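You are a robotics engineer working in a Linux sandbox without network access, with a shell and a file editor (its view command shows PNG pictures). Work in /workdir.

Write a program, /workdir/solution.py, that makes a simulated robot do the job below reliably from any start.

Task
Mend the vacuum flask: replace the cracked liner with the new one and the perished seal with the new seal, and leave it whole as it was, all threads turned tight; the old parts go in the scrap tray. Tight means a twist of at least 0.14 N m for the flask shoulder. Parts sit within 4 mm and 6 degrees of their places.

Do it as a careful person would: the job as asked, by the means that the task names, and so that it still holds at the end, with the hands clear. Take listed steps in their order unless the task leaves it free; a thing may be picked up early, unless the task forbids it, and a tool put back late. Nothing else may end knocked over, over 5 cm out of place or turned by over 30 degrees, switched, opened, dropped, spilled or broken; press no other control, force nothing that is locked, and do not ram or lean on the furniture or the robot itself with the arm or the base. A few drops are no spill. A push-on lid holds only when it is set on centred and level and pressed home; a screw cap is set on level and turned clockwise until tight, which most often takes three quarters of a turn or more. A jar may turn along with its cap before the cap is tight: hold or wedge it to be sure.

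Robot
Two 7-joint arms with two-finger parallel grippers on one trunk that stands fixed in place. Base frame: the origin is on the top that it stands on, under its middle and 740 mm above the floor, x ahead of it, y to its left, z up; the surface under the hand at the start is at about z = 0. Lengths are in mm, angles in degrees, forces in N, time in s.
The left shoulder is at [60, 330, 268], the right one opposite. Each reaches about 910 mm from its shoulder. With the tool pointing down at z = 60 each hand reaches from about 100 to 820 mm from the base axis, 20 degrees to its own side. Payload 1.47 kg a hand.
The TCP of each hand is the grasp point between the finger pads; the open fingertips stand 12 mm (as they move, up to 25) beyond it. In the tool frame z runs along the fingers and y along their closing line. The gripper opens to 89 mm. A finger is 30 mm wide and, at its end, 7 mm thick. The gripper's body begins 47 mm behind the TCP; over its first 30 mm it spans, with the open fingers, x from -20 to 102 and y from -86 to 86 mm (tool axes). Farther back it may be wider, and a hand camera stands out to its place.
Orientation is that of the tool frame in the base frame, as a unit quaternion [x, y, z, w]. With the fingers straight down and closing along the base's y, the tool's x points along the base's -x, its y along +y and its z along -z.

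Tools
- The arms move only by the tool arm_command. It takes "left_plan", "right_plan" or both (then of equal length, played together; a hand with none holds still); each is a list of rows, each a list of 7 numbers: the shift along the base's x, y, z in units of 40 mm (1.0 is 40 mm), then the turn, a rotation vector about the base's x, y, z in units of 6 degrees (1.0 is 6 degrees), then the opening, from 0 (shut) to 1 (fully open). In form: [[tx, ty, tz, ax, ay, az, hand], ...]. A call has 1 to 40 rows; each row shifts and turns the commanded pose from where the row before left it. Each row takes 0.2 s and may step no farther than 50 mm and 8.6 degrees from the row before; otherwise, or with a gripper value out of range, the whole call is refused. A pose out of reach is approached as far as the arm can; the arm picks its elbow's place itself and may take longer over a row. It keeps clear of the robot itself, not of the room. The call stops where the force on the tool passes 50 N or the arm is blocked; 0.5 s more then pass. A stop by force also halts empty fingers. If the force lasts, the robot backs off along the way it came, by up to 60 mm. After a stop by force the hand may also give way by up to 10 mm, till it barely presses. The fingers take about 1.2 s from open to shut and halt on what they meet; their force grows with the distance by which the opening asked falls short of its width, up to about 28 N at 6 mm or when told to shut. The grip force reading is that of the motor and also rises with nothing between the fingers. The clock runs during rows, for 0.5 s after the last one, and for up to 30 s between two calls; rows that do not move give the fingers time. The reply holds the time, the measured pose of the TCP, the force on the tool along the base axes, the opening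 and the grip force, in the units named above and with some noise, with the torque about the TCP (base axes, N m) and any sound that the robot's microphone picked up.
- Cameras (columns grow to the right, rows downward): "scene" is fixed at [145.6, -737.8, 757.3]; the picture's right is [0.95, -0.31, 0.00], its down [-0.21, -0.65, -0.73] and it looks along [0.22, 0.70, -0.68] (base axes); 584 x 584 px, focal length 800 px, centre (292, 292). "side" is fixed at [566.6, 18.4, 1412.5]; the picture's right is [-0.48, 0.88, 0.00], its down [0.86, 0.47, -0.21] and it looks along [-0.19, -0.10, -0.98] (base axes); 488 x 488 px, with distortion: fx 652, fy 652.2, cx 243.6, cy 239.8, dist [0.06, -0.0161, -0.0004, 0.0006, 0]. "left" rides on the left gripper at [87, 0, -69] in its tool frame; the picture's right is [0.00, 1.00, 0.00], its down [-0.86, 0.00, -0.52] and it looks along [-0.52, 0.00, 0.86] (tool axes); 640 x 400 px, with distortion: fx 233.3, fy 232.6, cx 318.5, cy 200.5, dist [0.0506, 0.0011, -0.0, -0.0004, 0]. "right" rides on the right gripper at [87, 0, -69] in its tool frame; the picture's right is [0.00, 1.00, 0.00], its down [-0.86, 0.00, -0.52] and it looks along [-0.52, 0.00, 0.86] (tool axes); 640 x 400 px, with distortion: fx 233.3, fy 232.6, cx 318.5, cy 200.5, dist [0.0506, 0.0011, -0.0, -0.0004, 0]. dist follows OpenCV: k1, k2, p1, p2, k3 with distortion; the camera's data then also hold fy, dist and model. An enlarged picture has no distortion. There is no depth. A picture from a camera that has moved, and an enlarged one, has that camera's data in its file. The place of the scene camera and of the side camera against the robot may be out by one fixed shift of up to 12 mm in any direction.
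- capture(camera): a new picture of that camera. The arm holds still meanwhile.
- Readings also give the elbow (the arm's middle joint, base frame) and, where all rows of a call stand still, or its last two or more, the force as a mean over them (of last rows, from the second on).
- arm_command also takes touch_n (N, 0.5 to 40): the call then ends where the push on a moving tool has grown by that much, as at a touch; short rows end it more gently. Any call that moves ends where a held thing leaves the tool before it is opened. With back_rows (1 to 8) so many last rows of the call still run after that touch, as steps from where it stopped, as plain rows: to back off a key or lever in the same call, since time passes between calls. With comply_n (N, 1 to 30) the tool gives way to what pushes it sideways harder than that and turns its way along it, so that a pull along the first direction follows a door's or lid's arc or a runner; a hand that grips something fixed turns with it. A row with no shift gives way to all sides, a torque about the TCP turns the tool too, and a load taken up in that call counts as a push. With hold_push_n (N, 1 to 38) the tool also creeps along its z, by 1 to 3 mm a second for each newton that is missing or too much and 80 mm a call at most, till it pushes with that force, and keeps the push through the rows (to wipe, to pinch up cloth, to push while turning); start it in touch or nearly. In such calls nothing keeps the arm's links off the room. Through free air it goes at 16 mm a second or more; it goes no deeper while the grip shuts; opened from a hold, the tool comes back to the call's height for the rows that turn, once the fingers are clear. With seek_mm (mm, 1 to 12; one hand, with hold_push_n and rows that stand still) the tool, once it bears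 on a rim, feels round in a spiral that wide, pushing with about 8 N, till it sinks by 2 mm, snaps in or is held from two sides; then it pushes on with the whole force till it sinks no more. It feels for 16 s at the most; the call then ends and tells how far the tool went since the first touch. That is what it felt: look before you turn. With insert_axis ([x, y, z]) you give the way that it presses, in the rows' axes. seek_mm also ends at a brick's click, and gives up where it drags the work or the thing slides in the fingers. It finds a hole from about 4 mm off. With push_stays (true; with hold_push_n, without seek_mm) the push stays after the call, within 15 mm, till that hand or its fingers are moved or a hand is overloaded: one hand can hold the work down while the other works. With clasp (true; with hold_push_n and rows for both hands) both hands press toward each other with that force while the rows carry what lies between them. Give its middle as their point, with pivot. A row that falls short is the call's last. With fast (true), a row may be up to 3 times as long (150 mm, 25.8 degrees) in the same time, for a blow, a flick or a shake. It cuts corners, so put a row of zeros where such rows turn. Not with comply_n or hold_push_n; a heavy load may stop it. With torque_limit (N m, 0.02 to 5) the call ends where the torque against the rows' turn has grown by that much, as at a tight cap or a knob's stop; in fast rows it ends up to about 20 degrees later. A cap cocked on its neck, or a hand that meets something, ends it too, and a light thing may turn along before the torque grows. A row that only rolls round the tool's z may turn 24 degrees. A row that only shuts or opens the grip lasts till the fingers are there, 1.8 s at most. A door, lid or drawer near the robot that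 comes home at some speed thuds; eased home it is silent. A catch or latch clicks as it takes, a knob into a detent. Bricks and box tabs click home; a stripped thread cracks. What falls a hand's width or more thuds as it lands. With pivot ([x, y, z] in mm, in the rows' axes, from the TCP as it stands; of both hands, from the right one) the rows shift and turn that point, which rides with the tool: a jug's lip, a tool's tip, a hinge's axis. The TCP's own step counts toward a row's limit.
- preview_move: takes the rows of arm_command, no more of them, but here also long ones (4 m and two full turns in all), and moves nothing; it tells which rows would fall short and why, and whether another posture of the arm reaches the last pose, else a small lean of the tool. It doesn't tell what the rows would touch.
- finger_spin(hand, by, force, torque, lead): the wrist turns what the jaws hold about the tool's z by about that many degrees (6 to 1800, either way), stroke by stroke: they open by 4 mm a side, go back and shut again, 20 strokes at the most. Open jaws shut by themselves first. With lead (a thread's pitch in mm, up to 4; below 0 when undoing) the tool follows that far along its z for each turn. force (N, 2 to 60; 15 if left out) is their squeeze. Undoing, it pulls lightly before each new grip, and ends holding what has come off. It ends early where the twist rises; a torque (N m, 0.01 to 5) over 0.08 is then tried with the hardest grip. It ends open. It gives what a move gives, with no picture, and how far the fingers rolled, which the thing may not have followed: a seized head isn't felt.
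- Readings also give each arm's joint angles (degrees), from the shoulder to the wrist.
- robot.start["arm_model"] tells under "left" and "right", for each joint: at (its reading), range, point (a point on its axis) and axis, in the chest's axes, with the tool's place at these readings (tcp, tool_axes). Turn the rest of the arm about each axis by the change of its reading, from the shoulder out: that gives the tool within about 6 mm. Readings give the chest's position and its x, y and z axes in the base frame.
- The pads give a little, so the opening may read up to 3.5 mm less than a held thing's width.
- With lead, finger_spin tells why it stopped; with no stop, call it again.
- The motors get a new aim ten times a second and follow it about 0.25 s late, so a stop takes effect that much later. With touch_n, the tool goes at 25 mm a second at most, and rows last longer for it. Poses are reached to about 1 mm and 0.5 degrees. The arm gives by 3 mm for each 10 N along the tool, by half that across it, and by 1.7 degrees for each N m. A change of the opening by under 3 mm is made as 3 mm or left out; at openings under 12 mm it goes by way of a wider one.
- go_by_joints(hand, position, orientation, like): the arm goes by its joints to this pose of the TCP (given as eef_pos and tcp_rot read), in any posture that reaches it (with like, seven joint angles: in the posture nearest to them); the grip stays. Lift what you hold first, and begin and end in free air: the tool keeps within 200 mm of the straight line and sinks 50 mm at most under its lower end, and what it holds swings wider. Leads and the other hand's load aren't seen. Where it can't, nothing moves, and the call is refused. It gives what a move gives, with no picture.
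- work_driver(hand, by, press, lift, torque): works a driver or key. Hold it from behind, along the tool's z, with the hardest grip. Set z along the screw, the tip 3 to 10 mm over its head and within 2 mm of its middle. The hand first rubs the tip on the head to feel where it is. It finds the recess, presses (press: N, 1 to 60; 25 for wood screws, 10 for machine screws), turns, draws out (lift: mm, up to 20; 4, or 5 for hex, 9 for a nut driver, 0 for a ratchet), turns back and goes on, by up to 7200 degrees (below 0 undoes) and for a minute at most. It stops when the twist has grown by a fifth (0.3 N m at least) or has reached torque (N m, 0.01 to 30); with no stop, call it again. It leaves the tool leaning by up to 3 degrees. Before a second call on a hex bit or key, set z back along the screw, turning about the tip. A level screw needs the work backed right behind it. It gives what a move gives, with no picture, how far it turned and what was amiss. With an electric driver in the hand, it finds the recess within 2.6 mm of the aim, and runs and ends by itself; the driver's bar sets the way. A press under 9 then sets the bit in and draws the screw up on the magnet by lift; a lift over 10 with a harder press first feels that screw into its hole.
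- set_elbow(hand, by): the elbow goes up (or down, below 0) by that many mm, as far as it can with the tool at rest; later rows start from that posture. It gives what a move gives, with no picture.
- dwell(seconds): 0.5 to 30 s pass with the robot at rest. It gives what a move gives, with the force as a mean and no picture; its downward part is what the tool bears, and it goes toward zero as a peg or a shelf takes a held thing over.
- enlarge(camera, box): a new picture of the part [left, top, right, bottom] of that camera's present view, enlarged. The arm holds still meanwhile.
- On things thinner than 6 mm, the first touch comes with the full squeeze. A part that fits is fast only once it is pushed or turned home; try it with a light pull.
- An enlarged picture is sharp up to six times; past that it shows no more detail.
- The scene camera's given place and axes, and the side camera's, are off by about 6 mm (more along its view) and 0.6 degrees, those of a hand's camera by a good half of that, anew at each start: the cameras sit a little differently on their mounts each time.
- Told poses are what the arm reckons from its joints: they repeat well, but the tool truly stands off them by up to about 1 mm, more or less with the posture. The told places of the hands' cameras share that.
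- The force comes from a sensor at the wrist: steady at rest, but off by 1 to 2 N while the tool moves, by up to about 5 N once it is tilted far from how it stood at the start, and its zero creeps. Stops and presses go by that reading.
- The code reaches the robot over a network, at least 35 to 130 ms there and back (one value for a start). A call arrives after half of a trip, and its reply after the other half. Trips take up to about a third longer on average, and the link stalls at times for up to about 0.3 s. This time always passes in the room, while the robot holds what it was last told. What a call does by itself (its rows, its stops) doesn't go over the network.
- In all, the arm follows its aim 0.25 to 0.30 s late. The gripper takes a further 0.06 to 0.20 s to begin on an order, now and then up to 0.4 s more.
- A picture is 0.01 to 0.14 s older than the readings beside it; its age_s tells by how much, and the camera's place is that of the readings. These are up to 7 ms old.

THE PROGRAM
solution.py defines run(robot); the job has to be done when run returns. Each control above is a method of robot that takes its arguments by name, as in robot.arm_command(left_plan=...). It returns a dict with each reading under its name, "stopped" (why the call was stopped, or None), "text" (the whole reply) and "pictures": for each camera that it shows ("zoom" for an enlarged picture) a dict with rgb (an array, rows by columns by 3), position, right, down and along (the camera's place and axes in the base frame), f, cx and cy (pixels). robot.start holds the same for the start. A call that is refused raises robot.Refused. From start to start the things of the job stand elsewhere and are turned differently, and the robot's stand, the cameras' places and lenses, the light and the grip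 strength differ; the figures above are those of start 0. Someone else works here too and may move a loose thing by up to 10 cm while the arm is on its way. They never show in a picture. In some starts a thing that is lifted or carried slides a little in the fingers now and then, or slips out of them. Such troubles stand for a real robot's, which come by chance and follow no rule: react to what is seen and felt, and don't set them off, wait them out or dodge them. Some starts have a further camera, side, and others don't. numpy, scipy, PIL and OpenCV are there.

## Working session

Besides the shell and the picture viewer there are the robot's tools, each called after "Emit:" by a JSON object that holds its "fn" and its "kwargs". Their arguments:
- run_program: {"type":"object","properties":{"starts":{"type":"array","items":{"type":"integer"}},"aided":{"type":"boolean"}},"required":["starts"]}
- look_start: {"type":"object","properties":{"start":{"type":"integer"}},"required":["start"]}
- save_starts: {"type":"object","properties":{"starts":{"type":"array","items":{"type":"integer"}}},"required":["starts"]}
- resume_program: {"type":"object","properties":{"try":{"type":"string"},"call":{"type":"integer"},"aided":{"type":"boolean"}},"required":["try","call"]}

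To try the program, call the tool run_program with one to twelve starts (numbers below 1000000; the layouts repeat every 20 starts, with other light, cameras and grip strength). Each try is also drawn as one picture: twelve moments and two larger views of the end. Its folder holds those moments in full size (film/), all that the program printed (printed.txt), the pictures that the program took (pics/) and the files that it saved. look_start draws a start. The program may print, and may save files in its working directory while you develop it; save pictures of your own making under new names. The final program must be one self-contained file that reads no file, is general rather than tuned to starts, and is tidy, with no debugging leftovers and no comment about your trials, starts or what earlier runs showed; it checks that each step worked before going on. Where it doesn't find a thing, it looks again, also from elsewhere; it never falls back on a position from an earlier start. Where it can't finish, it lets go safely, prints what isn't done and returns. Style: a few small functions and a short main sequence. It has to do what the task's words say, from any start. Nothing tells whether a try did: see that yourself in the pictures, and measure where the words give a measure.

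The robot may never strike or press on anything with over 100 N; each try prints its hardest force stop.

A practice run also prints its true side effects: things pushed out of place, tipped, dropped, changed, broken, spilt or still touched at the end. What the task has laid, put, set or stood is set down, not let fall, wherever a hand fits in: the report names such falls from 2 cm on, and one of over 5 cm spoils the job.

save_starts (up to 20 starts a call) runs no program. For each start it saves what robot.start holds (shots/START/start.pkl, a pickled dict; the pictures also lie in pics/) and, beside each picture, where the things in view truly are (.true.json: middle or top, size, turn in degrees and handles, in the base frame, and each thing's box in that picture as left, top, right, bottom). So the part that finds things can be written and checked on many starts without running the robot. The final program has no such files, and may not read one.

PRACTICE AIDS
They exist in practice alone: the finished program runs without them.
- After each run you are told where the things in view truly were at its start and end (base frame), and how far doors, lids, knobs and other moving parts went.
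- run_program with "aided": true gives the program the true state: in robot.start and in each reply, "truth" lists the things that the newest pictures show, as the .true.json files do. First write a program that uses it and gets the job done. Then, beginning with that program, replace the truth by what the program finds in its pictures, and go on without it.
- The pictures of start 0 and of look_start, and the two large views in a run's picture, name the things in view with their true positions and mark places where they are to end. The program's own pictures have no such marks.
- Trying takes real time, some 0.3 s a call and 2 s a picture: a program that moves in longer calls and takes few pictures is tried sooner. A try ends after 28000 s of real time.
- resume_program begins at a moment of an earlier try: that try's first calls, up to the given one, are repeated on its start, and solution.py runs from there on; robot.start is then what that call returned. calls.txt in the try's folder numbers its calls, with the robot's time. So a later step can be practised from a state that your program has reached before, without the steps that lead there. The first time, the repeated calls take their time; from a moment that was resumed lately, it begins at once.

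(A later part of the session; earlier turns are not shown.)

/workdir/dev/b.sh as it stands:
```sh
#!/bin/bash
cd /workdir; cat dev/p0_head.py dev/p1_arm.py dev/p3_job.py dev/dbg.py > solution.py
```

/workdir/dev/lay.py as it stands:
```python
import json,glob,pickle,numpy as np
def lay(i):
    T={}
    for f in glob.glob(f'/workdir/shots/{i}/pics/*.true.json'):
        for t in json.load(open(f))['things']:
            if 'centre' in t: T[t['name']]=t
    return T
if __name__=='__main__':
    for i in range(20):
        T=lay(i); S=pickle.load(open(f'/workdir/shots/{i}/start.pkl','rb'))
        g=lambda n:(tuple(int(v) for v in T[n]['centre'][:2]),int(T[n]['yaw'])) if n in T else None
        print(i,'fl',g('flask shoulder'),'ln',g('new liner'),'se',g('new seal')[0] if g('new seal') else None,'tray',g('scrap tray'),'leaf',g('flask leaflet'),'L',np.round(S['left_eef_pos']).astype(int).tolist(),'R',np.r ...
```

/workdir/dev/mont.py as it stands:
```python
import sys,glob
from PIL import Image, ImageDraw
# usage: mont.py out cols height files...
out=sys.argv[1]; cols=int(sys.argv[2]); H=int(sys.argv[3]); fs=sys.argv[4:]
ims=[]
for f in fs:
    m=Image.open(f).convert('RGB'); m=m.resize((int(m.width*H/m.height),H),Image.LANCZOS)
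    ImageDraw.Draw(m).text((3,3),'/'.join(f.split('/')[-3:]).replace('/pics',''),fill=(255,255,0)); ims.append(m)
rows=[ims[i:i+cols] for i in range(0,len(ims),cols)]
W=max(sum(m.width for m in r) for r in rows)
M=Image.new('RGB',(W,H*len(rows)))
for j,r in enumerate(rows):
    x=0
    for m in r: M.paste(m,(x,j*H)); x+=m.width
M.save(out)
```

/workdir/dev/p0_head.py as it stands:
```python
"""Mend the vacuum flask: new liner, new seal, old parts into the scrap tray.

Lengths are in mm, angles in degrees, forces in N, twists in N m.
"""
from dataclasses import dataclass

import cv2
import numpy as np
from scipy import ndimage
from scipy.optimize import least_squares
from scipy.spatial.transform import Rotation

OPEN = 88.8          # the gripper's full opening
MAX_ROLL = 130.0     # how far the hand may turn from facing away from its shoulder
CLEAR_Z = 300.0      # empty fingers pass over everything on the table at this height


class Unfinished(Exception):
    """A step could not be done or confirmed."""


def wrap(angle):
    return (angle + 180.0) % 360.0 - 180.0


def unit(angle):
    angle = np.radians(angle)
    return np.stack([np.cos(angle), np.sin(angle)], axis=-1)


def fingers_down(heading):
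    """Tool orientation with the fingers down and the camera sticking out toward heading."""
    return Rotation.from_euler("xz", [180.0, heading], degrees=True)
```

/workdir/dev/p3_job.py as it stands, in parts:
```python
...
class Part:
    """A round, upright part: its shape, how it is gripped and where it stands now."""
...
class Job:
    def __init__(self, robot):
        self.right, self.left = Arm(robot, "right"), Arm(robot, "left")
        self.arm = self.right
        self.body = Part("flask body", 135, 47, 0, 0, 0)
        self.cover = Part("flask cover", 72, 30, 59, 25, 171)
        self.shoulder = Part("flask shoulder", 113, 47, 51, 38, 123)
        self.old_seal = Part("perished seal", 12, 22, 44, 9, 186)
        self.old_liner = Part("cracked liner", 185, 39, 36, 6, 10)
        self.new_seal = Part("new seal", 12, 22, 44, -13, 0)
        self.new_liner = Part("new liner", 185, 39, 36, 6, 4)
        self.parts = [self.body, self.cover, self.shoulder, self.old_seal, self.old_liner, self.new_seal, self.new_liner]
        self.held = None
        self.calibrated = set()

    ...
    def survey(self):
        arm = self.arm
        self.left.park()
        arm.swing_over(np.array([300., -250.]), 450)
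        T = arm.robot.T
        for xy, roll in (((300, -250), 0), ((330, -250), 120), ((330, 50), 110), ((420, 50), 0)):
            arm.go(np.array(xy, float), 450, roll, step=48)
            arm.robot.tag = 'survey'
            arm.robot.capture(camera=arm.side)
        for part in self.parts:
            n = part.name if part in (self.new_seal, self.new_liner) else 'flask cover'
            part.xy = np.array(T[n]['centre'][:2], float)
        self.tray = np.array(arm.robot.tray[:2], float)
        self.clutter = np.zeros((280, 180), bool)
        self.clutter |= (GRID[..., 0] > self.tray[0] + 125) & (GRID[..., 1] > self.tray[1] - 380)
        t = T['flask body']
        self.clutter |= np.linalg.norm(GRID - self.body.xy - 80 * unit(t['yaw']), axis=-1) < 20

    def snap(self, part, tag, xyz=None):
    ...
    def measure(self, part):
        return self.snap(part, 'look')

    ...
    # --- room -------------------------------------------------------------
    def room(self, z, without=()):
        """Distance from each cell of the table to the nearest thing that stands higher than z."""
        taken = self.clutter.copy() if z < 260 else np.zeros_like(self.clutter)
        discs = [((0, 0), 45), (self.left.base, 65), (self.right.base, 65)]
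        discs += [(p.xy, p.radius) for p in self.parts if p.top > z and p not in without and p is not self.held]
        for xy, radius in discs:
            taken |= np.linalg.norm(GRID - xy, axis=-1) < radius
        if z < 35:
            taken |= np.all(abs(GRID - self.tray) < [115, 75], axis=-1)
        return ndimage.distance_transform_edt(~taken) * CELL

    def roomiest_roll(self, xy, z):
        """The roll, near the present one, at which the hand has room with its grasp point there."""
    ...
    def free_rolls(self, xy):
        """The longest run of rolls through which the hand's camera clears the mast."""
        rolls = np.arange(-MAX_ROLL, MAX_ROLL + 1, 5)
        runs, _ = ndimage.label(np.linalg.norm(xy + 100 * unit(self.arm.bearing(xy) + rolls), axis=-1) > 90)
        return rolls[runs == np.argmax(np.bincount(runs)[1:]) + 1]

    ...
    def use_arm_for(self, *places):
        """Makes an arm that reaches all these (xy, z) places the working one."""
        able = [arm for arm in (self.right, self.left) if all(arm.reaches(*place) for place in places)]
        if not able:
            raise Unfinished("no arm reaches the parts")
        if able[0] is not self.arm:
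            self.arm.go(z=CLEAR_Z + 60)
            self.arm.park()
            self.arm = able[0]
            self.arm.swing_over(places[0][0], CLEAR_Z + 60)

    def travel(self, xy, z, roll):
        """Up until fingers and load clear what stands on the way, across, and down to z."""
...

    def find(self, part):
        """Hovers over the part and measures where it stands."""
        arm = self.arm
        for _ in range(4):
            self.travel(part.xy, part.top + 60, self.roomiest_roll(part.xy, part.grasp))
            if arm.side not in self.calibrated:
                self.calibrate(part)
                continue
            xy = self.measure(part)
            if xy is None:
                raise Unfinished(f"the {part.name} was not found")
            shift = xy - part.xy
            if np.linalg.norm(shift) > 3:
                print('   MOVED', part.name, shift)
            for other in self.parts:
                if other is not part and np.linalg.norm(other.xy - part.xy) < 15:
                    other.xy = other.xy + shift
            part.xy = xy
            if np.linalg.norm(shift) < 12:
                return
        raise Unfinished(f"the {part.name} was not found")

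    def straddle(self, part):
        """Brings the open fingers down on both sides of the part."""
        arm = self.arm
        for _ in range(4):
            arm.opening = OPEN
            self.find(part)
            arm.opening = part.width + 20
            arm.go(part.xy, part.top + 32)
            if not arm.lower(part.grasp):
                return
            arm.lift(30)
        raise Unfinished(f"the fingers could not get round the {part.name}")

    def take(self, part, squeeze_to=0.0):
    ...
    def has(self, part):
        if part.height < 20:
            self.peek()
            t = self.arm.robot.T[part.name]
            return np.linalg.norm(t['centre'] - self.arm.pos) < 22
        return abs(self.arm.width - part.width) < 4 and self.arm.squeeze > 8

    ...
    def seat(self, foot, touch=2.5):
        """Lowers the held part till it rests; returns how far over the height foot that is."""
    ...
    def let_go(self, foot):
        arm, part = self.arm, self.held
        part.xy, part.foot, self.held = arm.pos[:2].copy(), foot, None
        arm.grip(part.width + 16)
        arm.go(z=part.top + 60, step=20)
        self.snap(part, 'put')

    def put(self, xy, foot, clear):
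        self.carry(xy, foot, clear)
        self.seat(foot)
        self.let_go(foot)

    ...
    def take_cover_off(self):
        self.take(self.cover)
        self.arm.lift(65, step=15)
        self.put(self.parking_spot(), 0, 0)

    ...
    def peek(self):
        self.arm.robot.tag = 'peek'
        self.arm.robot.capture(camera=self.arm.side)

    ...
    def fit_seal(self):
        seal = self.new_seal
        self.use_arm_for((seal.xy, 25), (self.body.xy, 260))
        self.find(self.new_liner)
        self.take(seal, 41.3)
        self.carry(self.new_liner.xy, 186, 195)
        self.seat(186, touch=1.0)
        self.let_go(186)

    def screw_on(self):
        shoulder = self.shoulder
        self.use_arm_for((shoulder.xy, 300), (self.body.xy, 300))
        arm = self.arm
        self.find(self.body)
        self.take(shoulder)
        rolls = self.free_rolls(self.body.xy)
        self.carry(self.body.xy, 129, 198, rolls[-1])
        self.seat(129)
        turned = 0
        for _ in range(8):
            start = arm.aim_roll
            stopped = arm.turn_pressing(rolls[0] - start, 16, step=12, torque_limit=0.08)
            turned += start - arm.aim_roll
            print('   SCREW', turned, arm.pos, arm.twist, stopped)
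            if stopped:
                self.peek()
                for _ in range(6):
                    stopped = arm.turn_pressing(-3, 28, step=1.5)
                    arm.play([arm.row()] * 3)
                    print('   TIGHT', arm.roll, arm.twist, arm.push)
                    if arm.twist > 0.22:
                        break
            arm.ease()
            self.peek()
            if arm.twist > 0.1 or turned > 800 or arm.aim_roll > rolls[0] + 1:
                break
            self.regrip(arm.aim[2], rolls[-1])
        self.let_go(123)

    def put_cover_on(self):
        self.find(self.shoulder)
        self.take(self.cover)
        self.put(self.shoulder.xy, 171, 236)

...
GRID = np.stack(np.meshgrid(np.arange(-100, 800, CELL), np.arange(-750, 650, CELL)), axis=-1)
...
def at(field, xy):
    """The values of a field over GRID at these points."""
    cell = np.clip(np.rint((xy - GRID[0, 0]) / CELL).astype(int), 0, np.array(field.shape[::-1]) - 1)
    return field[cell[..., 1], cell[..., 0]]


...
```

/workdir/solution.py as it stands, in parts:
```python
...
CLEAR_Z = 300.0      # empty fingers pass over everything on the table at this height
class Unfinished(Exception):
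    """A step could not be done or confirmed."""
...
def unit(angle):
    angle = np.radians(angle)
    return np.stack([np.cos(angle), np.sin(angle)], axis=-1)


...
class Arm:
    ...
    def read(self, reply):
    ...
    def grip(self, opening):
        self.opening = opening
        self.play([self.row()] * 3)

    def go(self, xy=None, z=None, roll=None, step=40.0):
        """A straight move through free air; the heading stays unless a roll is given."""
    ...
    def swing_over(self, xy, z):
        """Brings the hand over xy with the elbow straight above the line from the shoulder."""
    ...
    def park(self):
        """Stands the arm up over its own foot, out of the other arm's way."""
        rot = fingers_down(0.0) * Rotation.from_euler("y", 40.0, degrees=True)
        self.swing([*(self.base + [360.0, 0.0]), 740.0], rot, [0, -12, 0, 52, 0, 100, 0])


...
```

Emit:
{"fn": "resume_program", "kwargs": {"try": "025_start1", "call": 175, "aided": true}}

```text
start 1: the program ran to its end; ended at 276 s after 15 calls; force stops 0; side effects: none; picture: runs/029_start1/film.png
truly, at the start (base frame, mm): flask body middle [233.0, -90.0, 68.0], turned -86.0 degrees; new liner middle [427.0, -298.0, 96.0], turned -123.0 degrees; new seal middle [451.0, -11.0, 6.0], turned 118.0 degrees; flask cover middle [231.0, -65.0, 207.0], turned -86.0 degrees; flask shoulder middle [231.0, -65.0, 166.0], turned -86.0 degrees; scrap tray top [383.0, 250.0, 4.0], turned 90.0 degrees; liner carton middle [427.0, -298.0, 25.0], turned -123.0 degrees
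truly, at the end (base frame, mm): flask body middle [244.0, -84.0, 68.0], turned -64.0 degrees; new liner middle [235.0, -62.0, 103.0], turned -71.0 degrees; new seal middle [238.0, -62.0, 196.0], turned 14.0 degrees; pouring ring middle [382.0, -146.0, 88.0], turned 126.0 degrees; cork stopper middle [381.0, -146.0, 84.0], turned 127.0 degrees; flask cover middle [150.0, 75.0, 36.0], turned -136.0 degrees; flask shoulder middle [382.0, -146.0, 43.0], turned 126.0 degrees; cracked liner middle [334.0, 238.0, 97.0], turned -57.0 degrees; perished seal middle [431.0, 237.0, 10.0], turned -48.0 degrees; scrap tray top [383.0, 250.0, 4.0], turned 90.0 degrees; liner carton middle [427.0, -298.0, 25.0], turned -123.0 degrees; scrap tray middle [383.0, 250.0, 18.0], turned -90.0 degrees
>> [238.3 -60.5 200.7] 64.0 0.0 0.2 [('new seal', [239.0, -61.0, 195.0], [178.0, 212.0], 28), ('new liner', [235.0, -62.0, 103.0], [10.0, 195.0], 0)]
   6  267.9 r 3  p=[238.3, -60.6, 200.8] h=13 F=[0.1, -0.08, 0.22] M=[-0.01, 0.0, 0.0] w=44.3 g=3.6 j=[47, -28, 9, 147, 4, 60, 39]
   7 r capture 
   >> [238.3 -60.6 200.8] 44.3 3.6 0.22 [('new seal', [239.0, -60.0, 195.0], [178.0, 212.0], 28), ('new liner', [235.0, -61.0, 103.0], [10.0, 195.0], 0)]
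   8  269.9 r 6  p=[236.5, -60.6, 205.2] h=13 F=[0.2, 0.4, -0.1] M=[-0.06, 0.0, 0.01] w=44.3 g=3.7 j=[47, -28, 9, 147, 5, 61, 40]
   9 r capture 
      T new seal [237.0, -61.0, 200.0] yaw 13.0 tilt 28 [182.0, 217.0]
   >> [236.5 -60.6 205.2] 44.3 3.7 -0.1 [('new seal', [237.0, -61.0, 200.0], [182.0, 217.0], 28), ('new liner', [234.0, -62.0, 103.0], [10.0, 196.0], 1)]
  10  271.4 r 4  p=[235.1, -61.7, 207.0] h=13 F=[0.3, 0.3, -0.1] M=[-0.05, 0.01, 0.01] w=44.1 g=2.5 j=[47, -29, 9, 147, 5, 61, 40]
  11 r capture 
      T new seal [236.0, -62.0, 200.0] yaw 13.0 tilt 26 [184.0, 216.0]
   >> [235.1 -61.7 207. ] 44.1 2.5 -0.1 [('new seal', [236.0, -62.0, 200.0], [184.0, 216.0], 26), ('new liner', [234.0, -62.0, 103.0], [10.0, 196.0], 1)]
  12  273.8 r 8  p=[235.2, -61.1, 202.6] h=13 F=[0.6, 0.4, 3.0] M=[0.0, 0.02, 0.0] w=44.3 g=3.9 j=[47, -28, 9, 148, 5, 60, 40]
  13 r capture 
      T new seal [236.0, -61.0, 196.0] yaw 14.0 tilt 19 [181.0, 210.0]
   >> [235.2 -61.1 202.6] 44.3 3.9 3.0 [('new seal', [236.0, -61.0, 196.0], [181.0, 210.0], 19), ('new liner', [234.0, -61.0, 103.0], [10.0, 196.0], 1)]
  14  275.6 r 3  p=[235.1, -61.6, 200.7] h=13 F=[0.07, 0.32, 0.54] M=[-0.05, -0.03, 0.01] w=64.0 g=0.0 j=[47, -28, 9, 148, 5, 60, 40]
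  15 r capture 
      T new seal [238.0, -62.0, 196.0] yaw 14.0 tilt 20 [181.0, 210.0]
   >> [235.1 -61.6 200.7] 64.0 0.0 0.54 [('new seal', [238.0, -62.0, 196.0], [181.0, 210.0], 20), ('new liner', [235.0, -62.0, 103.0], [10.0, 195.0], 0)]
FINAL {'flask body': ([244.0, -84.0, 68.0], -64.0, 0), 'new liner': ([235.0, -62.0, 103.0], -71.0, 0), 'new seal': ([238.0, -62.0, 196.0], 14.0, 20), 'pouring ring': ([382.0, -146.0, 88.0], 126.0, 0), 'cork stopper': ([381.0, -146.0, 84.0], 127.0, 0), 'flask cover': ([150.0, 75.0, 36.0], -136.0, 0), 'flask shoulder': ([382.0, -146.0, 43.0], 126.0, 0), 'cracked liner': ([334.0, 238.0, 97.0], -57.0, 0), 'perished seal': ([431.0, 237.0, 10.0], -48.0, 0), 'liner carton': ([427.0, -298.0, 25.0], -123.0, 0), 'scrap tray': ([383.0, 250.0, 18.0], -90.0, 0)}
REAL 12
```

```bash
cd /workdir; python3 dev/lay.py; python3 dev/mont.py v/m.png 5 290 $(for i in 0 2 3 4 5 6 7 8 9 10 11 12 13 14 15 16 17 18 19 1; do ls shots/$i/pics/*scene.png; done)
```

```text
0 fl ((348, -131), -68) ln ((419, -347), -122) se (169, -246) tray ((383, 150), -90) leaf ((637, 69), -84) L [379, 98, 416] R [292, -262, 432] []
1 fl ((231, -65), -86) ln ((427, -298), -123) se (451, -11) tray None leaf None L [343, 188, 454] R [371, -125, 390] []
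2 fl ((198, 70), -130) ln ((327, -299), -99) se (323, 84) tray ((283, 250), -90) leaf None L [334, 365, 434] R [321, 16, 473] []
3 fl ((324, -131), -90) ln ((389, -311), -119) se (534, -229) tray ((383, 150), -90) leaf ((630, 102), -94) L [387, 54, 435] R [329, -212, 397] []
4 fl ((304, 108), -149) ln ((475, -156), -82) se (188, -211) tray ((333, 300), -90) leaf ((587, 203), -93) L [339, 315, 397] R [391, -6, 396] []
5 fl ((121, -15), -96) ln ((255, -245), -117) se (370, -31) tray ((283, 250), -90) leaf ((543, 111), -95) L [314, 234, 435] R [376, -107, 447] []
6 fl ((239, 117), -106) ln ((332, -186), -92) se (325, -58) tray None leaf None L [350, 494, 455] R [320, 24, 473] []
7 fl ((249, -40), -69) ln ((497, -381), -103) se (424, -229) tray ((383, 150), -90) leaf ((634, -16), -83) L [379, 99, 426] R [335, -203, 450] []
8 fl ((377, 18), -145) ln ((368, -280), -68) se (426, -170) tray ((383, 250), -90) leaf None L [334, 203, 435] R [384, -75, 439] []
9 fl ((431, 96), -90) ln ((518, -179), -114) se (406, -49) tray None leaf None L [310, 239, 448] R [390, -30, 422] []
10 fl ((298, 96), -48) ln ((474, -163), -120) se (476, 110) tray ((383, 350), -90) leaf ((635, 298), -85) L [394, 462, 421] R [392, -12, 423] []
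11 fl ((387, -198), -94) ln ((519, -374), -52) se (393, -413) tray ((383, 150), -90) leaf None L [318, 35, 409] R [330, -325, 408] []
12 fl ((357, -56), -110) ln ((530, -273), -89) se (374, -228) tray ((383, 250), -90) leaf ((642, 239), -84) L [369, 133, 429] R [347, -182, 450] []
13 fl ((268, -32), -109) ln ((516, -141), -79) se (334, 80) tray ((383, 300), -90) leaf None L [345, 185, 410] R [373, -117, 422] []
14 fl ((375, -120), -39) ln ((391, -330), -80) se (233, -150) tray ((333, 200), -90) leaf ((560, 206), -90) L [378, 100, 377] R [343, -188, 422] []
15 fl ((262, -9), -65) ln ((420, -300), -127) se (315, -181) tray None leaf None L [333, 205, 454] R [374, -116, 398] []
16 fl ((309, -33), -105) ln ((546, -155), -89) se (408, -263) tray None leaf None L [405, 225, 459] R [359, -156, 422] []
17 fl ((297, 25), -154) ln ((439, -234), -73) se (230, -160) tray ((333, 250), -90) leaf ((574, 108), -92) L [318, 229, 394] R [385, -69, 480] []
18 fl ((359, -79), -89) ln ((510, -203), -65) se (415, -320) tray None leaf None L [383, 80, 456] R [343, -189, 450] []
19 fl ((372, -82), -85) ln ((275, -258), -90) se (256, 4) tray None leaf ((530, 234), -92) L [373, 121, 450] R [360, -154, 447] []
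```

View /workdir/v/m.png

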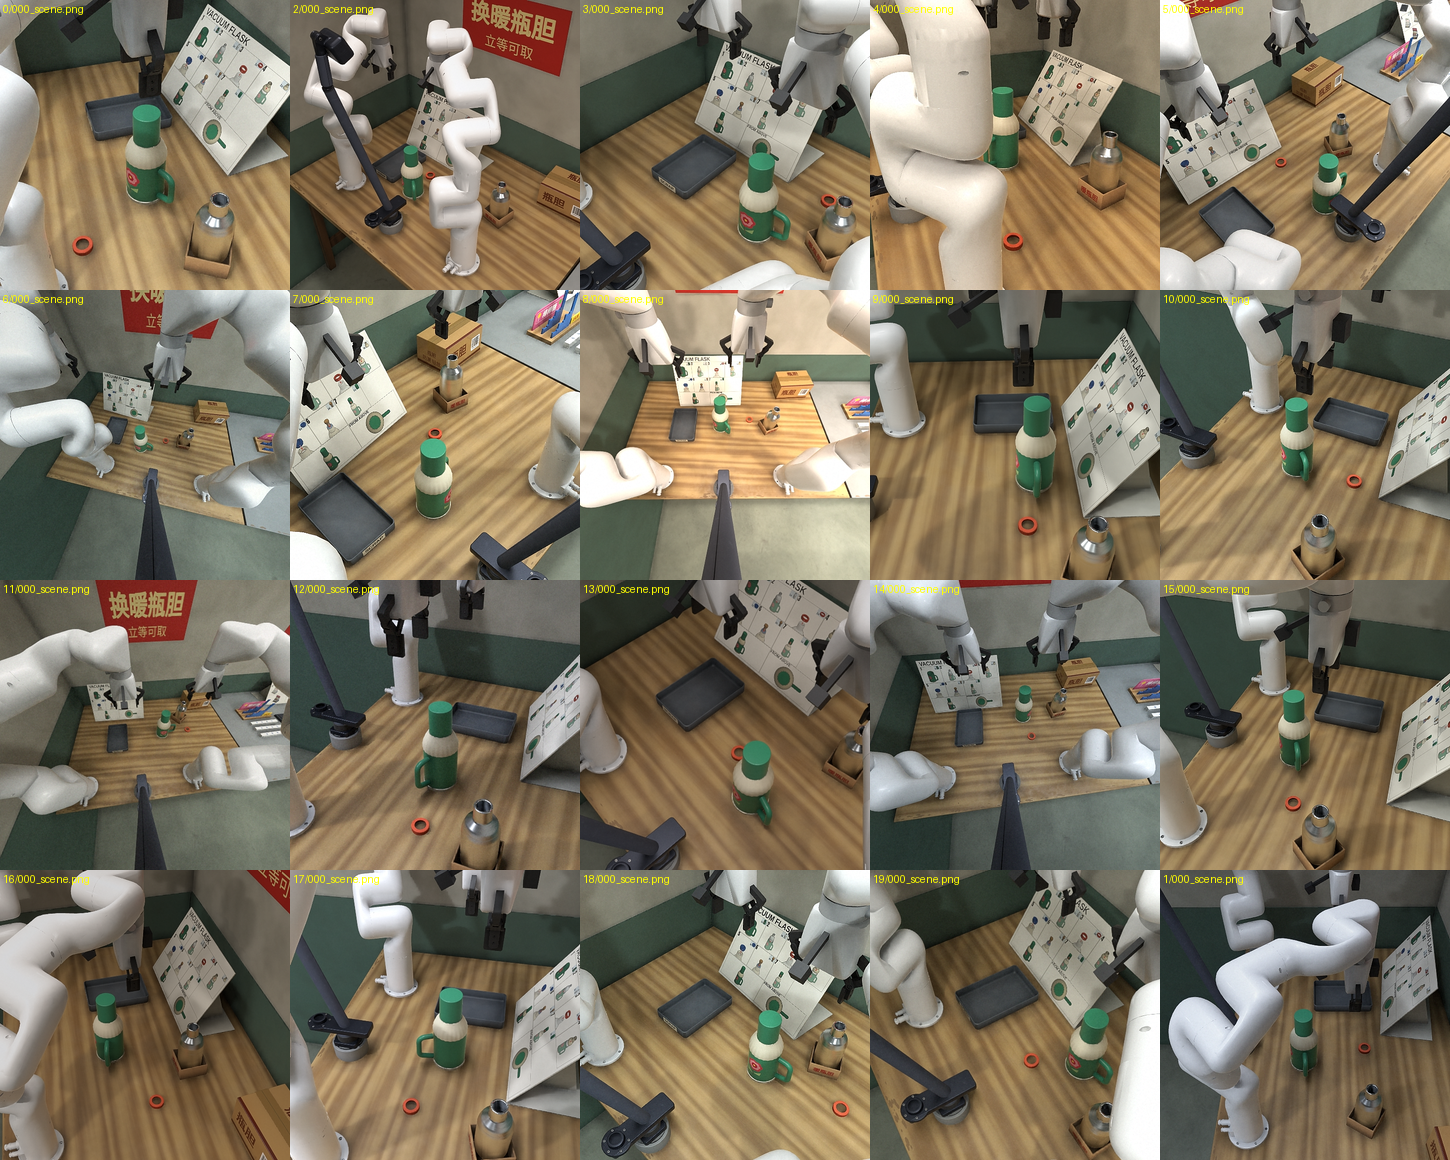

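```bash
cd /workdir; python3 - <<'EOF'
import re
s=open('dev/p3_job.py').read()
# two-roll looks
a=s.index('    def find(self, part):'); b=s.index('    def straddle(self, part):')
s=s[:a]+'''    def find(self, part):
        """Hovers over the part and measures where it stands."""
        arm = self.arm
        for _ in range(4):
            roll, rolls = self.roomiest_roll(part.xy, part.grasp), self.free_rolls(part.xy)
            other = rolls[np.argmin(abs(abs(rolls - roll) - 180))]
            z = part.top + 60
            while z < CLEAR_Z and at(self.room(z - 30, part), part.xy) < 125:
                z += 20
            self.travel(part.xy, z, other)
            self.measure(part)
            arm.go(roll=roll)
            xy = self.measure(part)
            if xy is None:
                raise Unfinished(f"the {part.name} was not found")
            shift = xy - part.xy
            if np.linalg.norm(shift) > 6:
                print('   MOVED', part.name, shift)
            for other in self.parts:
                if other is not part and np.linalg.norm(other.xy - part.xy) < 15:
                    other.xy = other.xy + shift
            part.xy = xy
            if np.linalg.norm(shift) < 12:
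                return
        raise Unfinished(f"the {part.name} was not found")

'''+s[b:]
s=s.replace("def room(self, z, without=()):","def room(self, z, around=None):")
s=s.replace("if p.top > z and p not in without and p is not self.held]","if p.top > z and p is not self.held\n                  and (around is None or np.linalg.norm(p.xy - around.xy) > 15)]")
s=s.replace("discs = [((0, 0), 45), (self.left.base, 65), (self.right.base, 65)]","discs = [((0, 0), 45), (self.left.base, 65), (self.right.base, 65)] if around is None else []")
s=s.replace("        self.arm.swing_over(places[0][0], CLEAR_Z + 60)\n","        self.arm.swing_over(self.arm.base + [360, 0], 450)\n")
s=s.replace('self.new_seal = Part("new seal", 12, 22, 44, -13, 0)','self.new_seal = Part("new seal", 12, 22, 44, -13, 0)')
s=s.replace("        self.take(seal, 41.3)\n","        self.take(seal)\n")
s=s.replace("""        self.seat(186, touch=1.0)
        self.let_go(186)""","""        self.seat(195, touch=1.5)
        self.arm.grip(41.5)
        self.peek()
        self.let_go(186)""")
s=s.replace("""        if part.height < 20:
            self.peek()""","""        if part is self.new_seal:
            return 12 < self.arm.width < 28 and self.arm.squeeze > 8
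        if part.height < 20:
            self.peek()""")
s=s.replace("self.body = Part(\"flask body\", 135, 47,","self.body = Part(\"flask body\", 135, 75,")
s=s.replace("""        self.take(self.cover)
        self.put(self.shoulder.xy""","""        self.take(self.cover)
        self.put(self.shoulder.xy""")
s=s.replace("""        self.find(self.shoulder)
        self.take(self.cover)""","""        self.use_arm_for((self.cover.xy, 300), (self.shoulder.xy, 300))
        self.find(self.shoulder)
        self.take(self.cover)""")
s=s.replace("if arm.twist > 0.22:","if arm.twist > 0.19:")
s=s.replace("""            arm.go(part.xy, part.top + 32)
""","""            arm.go(part.xy, part.top + 32, step=30)
            self.peek()
""")
s=s.replace("""        self.left.park()
""","""        arm.robot.capture(camera='scene')
        self.left.park()
""")
s=s.replace("        self.tray = np.array(arm.robot.tray[:2], float)\n","        self.tray = np.array(arm.robot.tray[:2], float)\n")
s=s.replace("        self.clutter |= np.linalg.norm(GRID - self.body.xy - 80 * unit(t['yaw']), axis=-1) < 20\n","")
s=s.replace("GRID[..., 1] > self.tray[1] - 380)","GRID[..., 1] > self.tray[1] - 380) & (abs(GRID[..., 1] - (T['flask leaflet']['centre'][1] if 'flask leaflet' in T else self.tray[1] - 100)) < 215)")
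open('dev/p3_job.py','w').write(s)
EOF
dev/b.sh; python3 -c "import ast;ast.parse(open('solution.py').read())"
```

```text
(no output)
```

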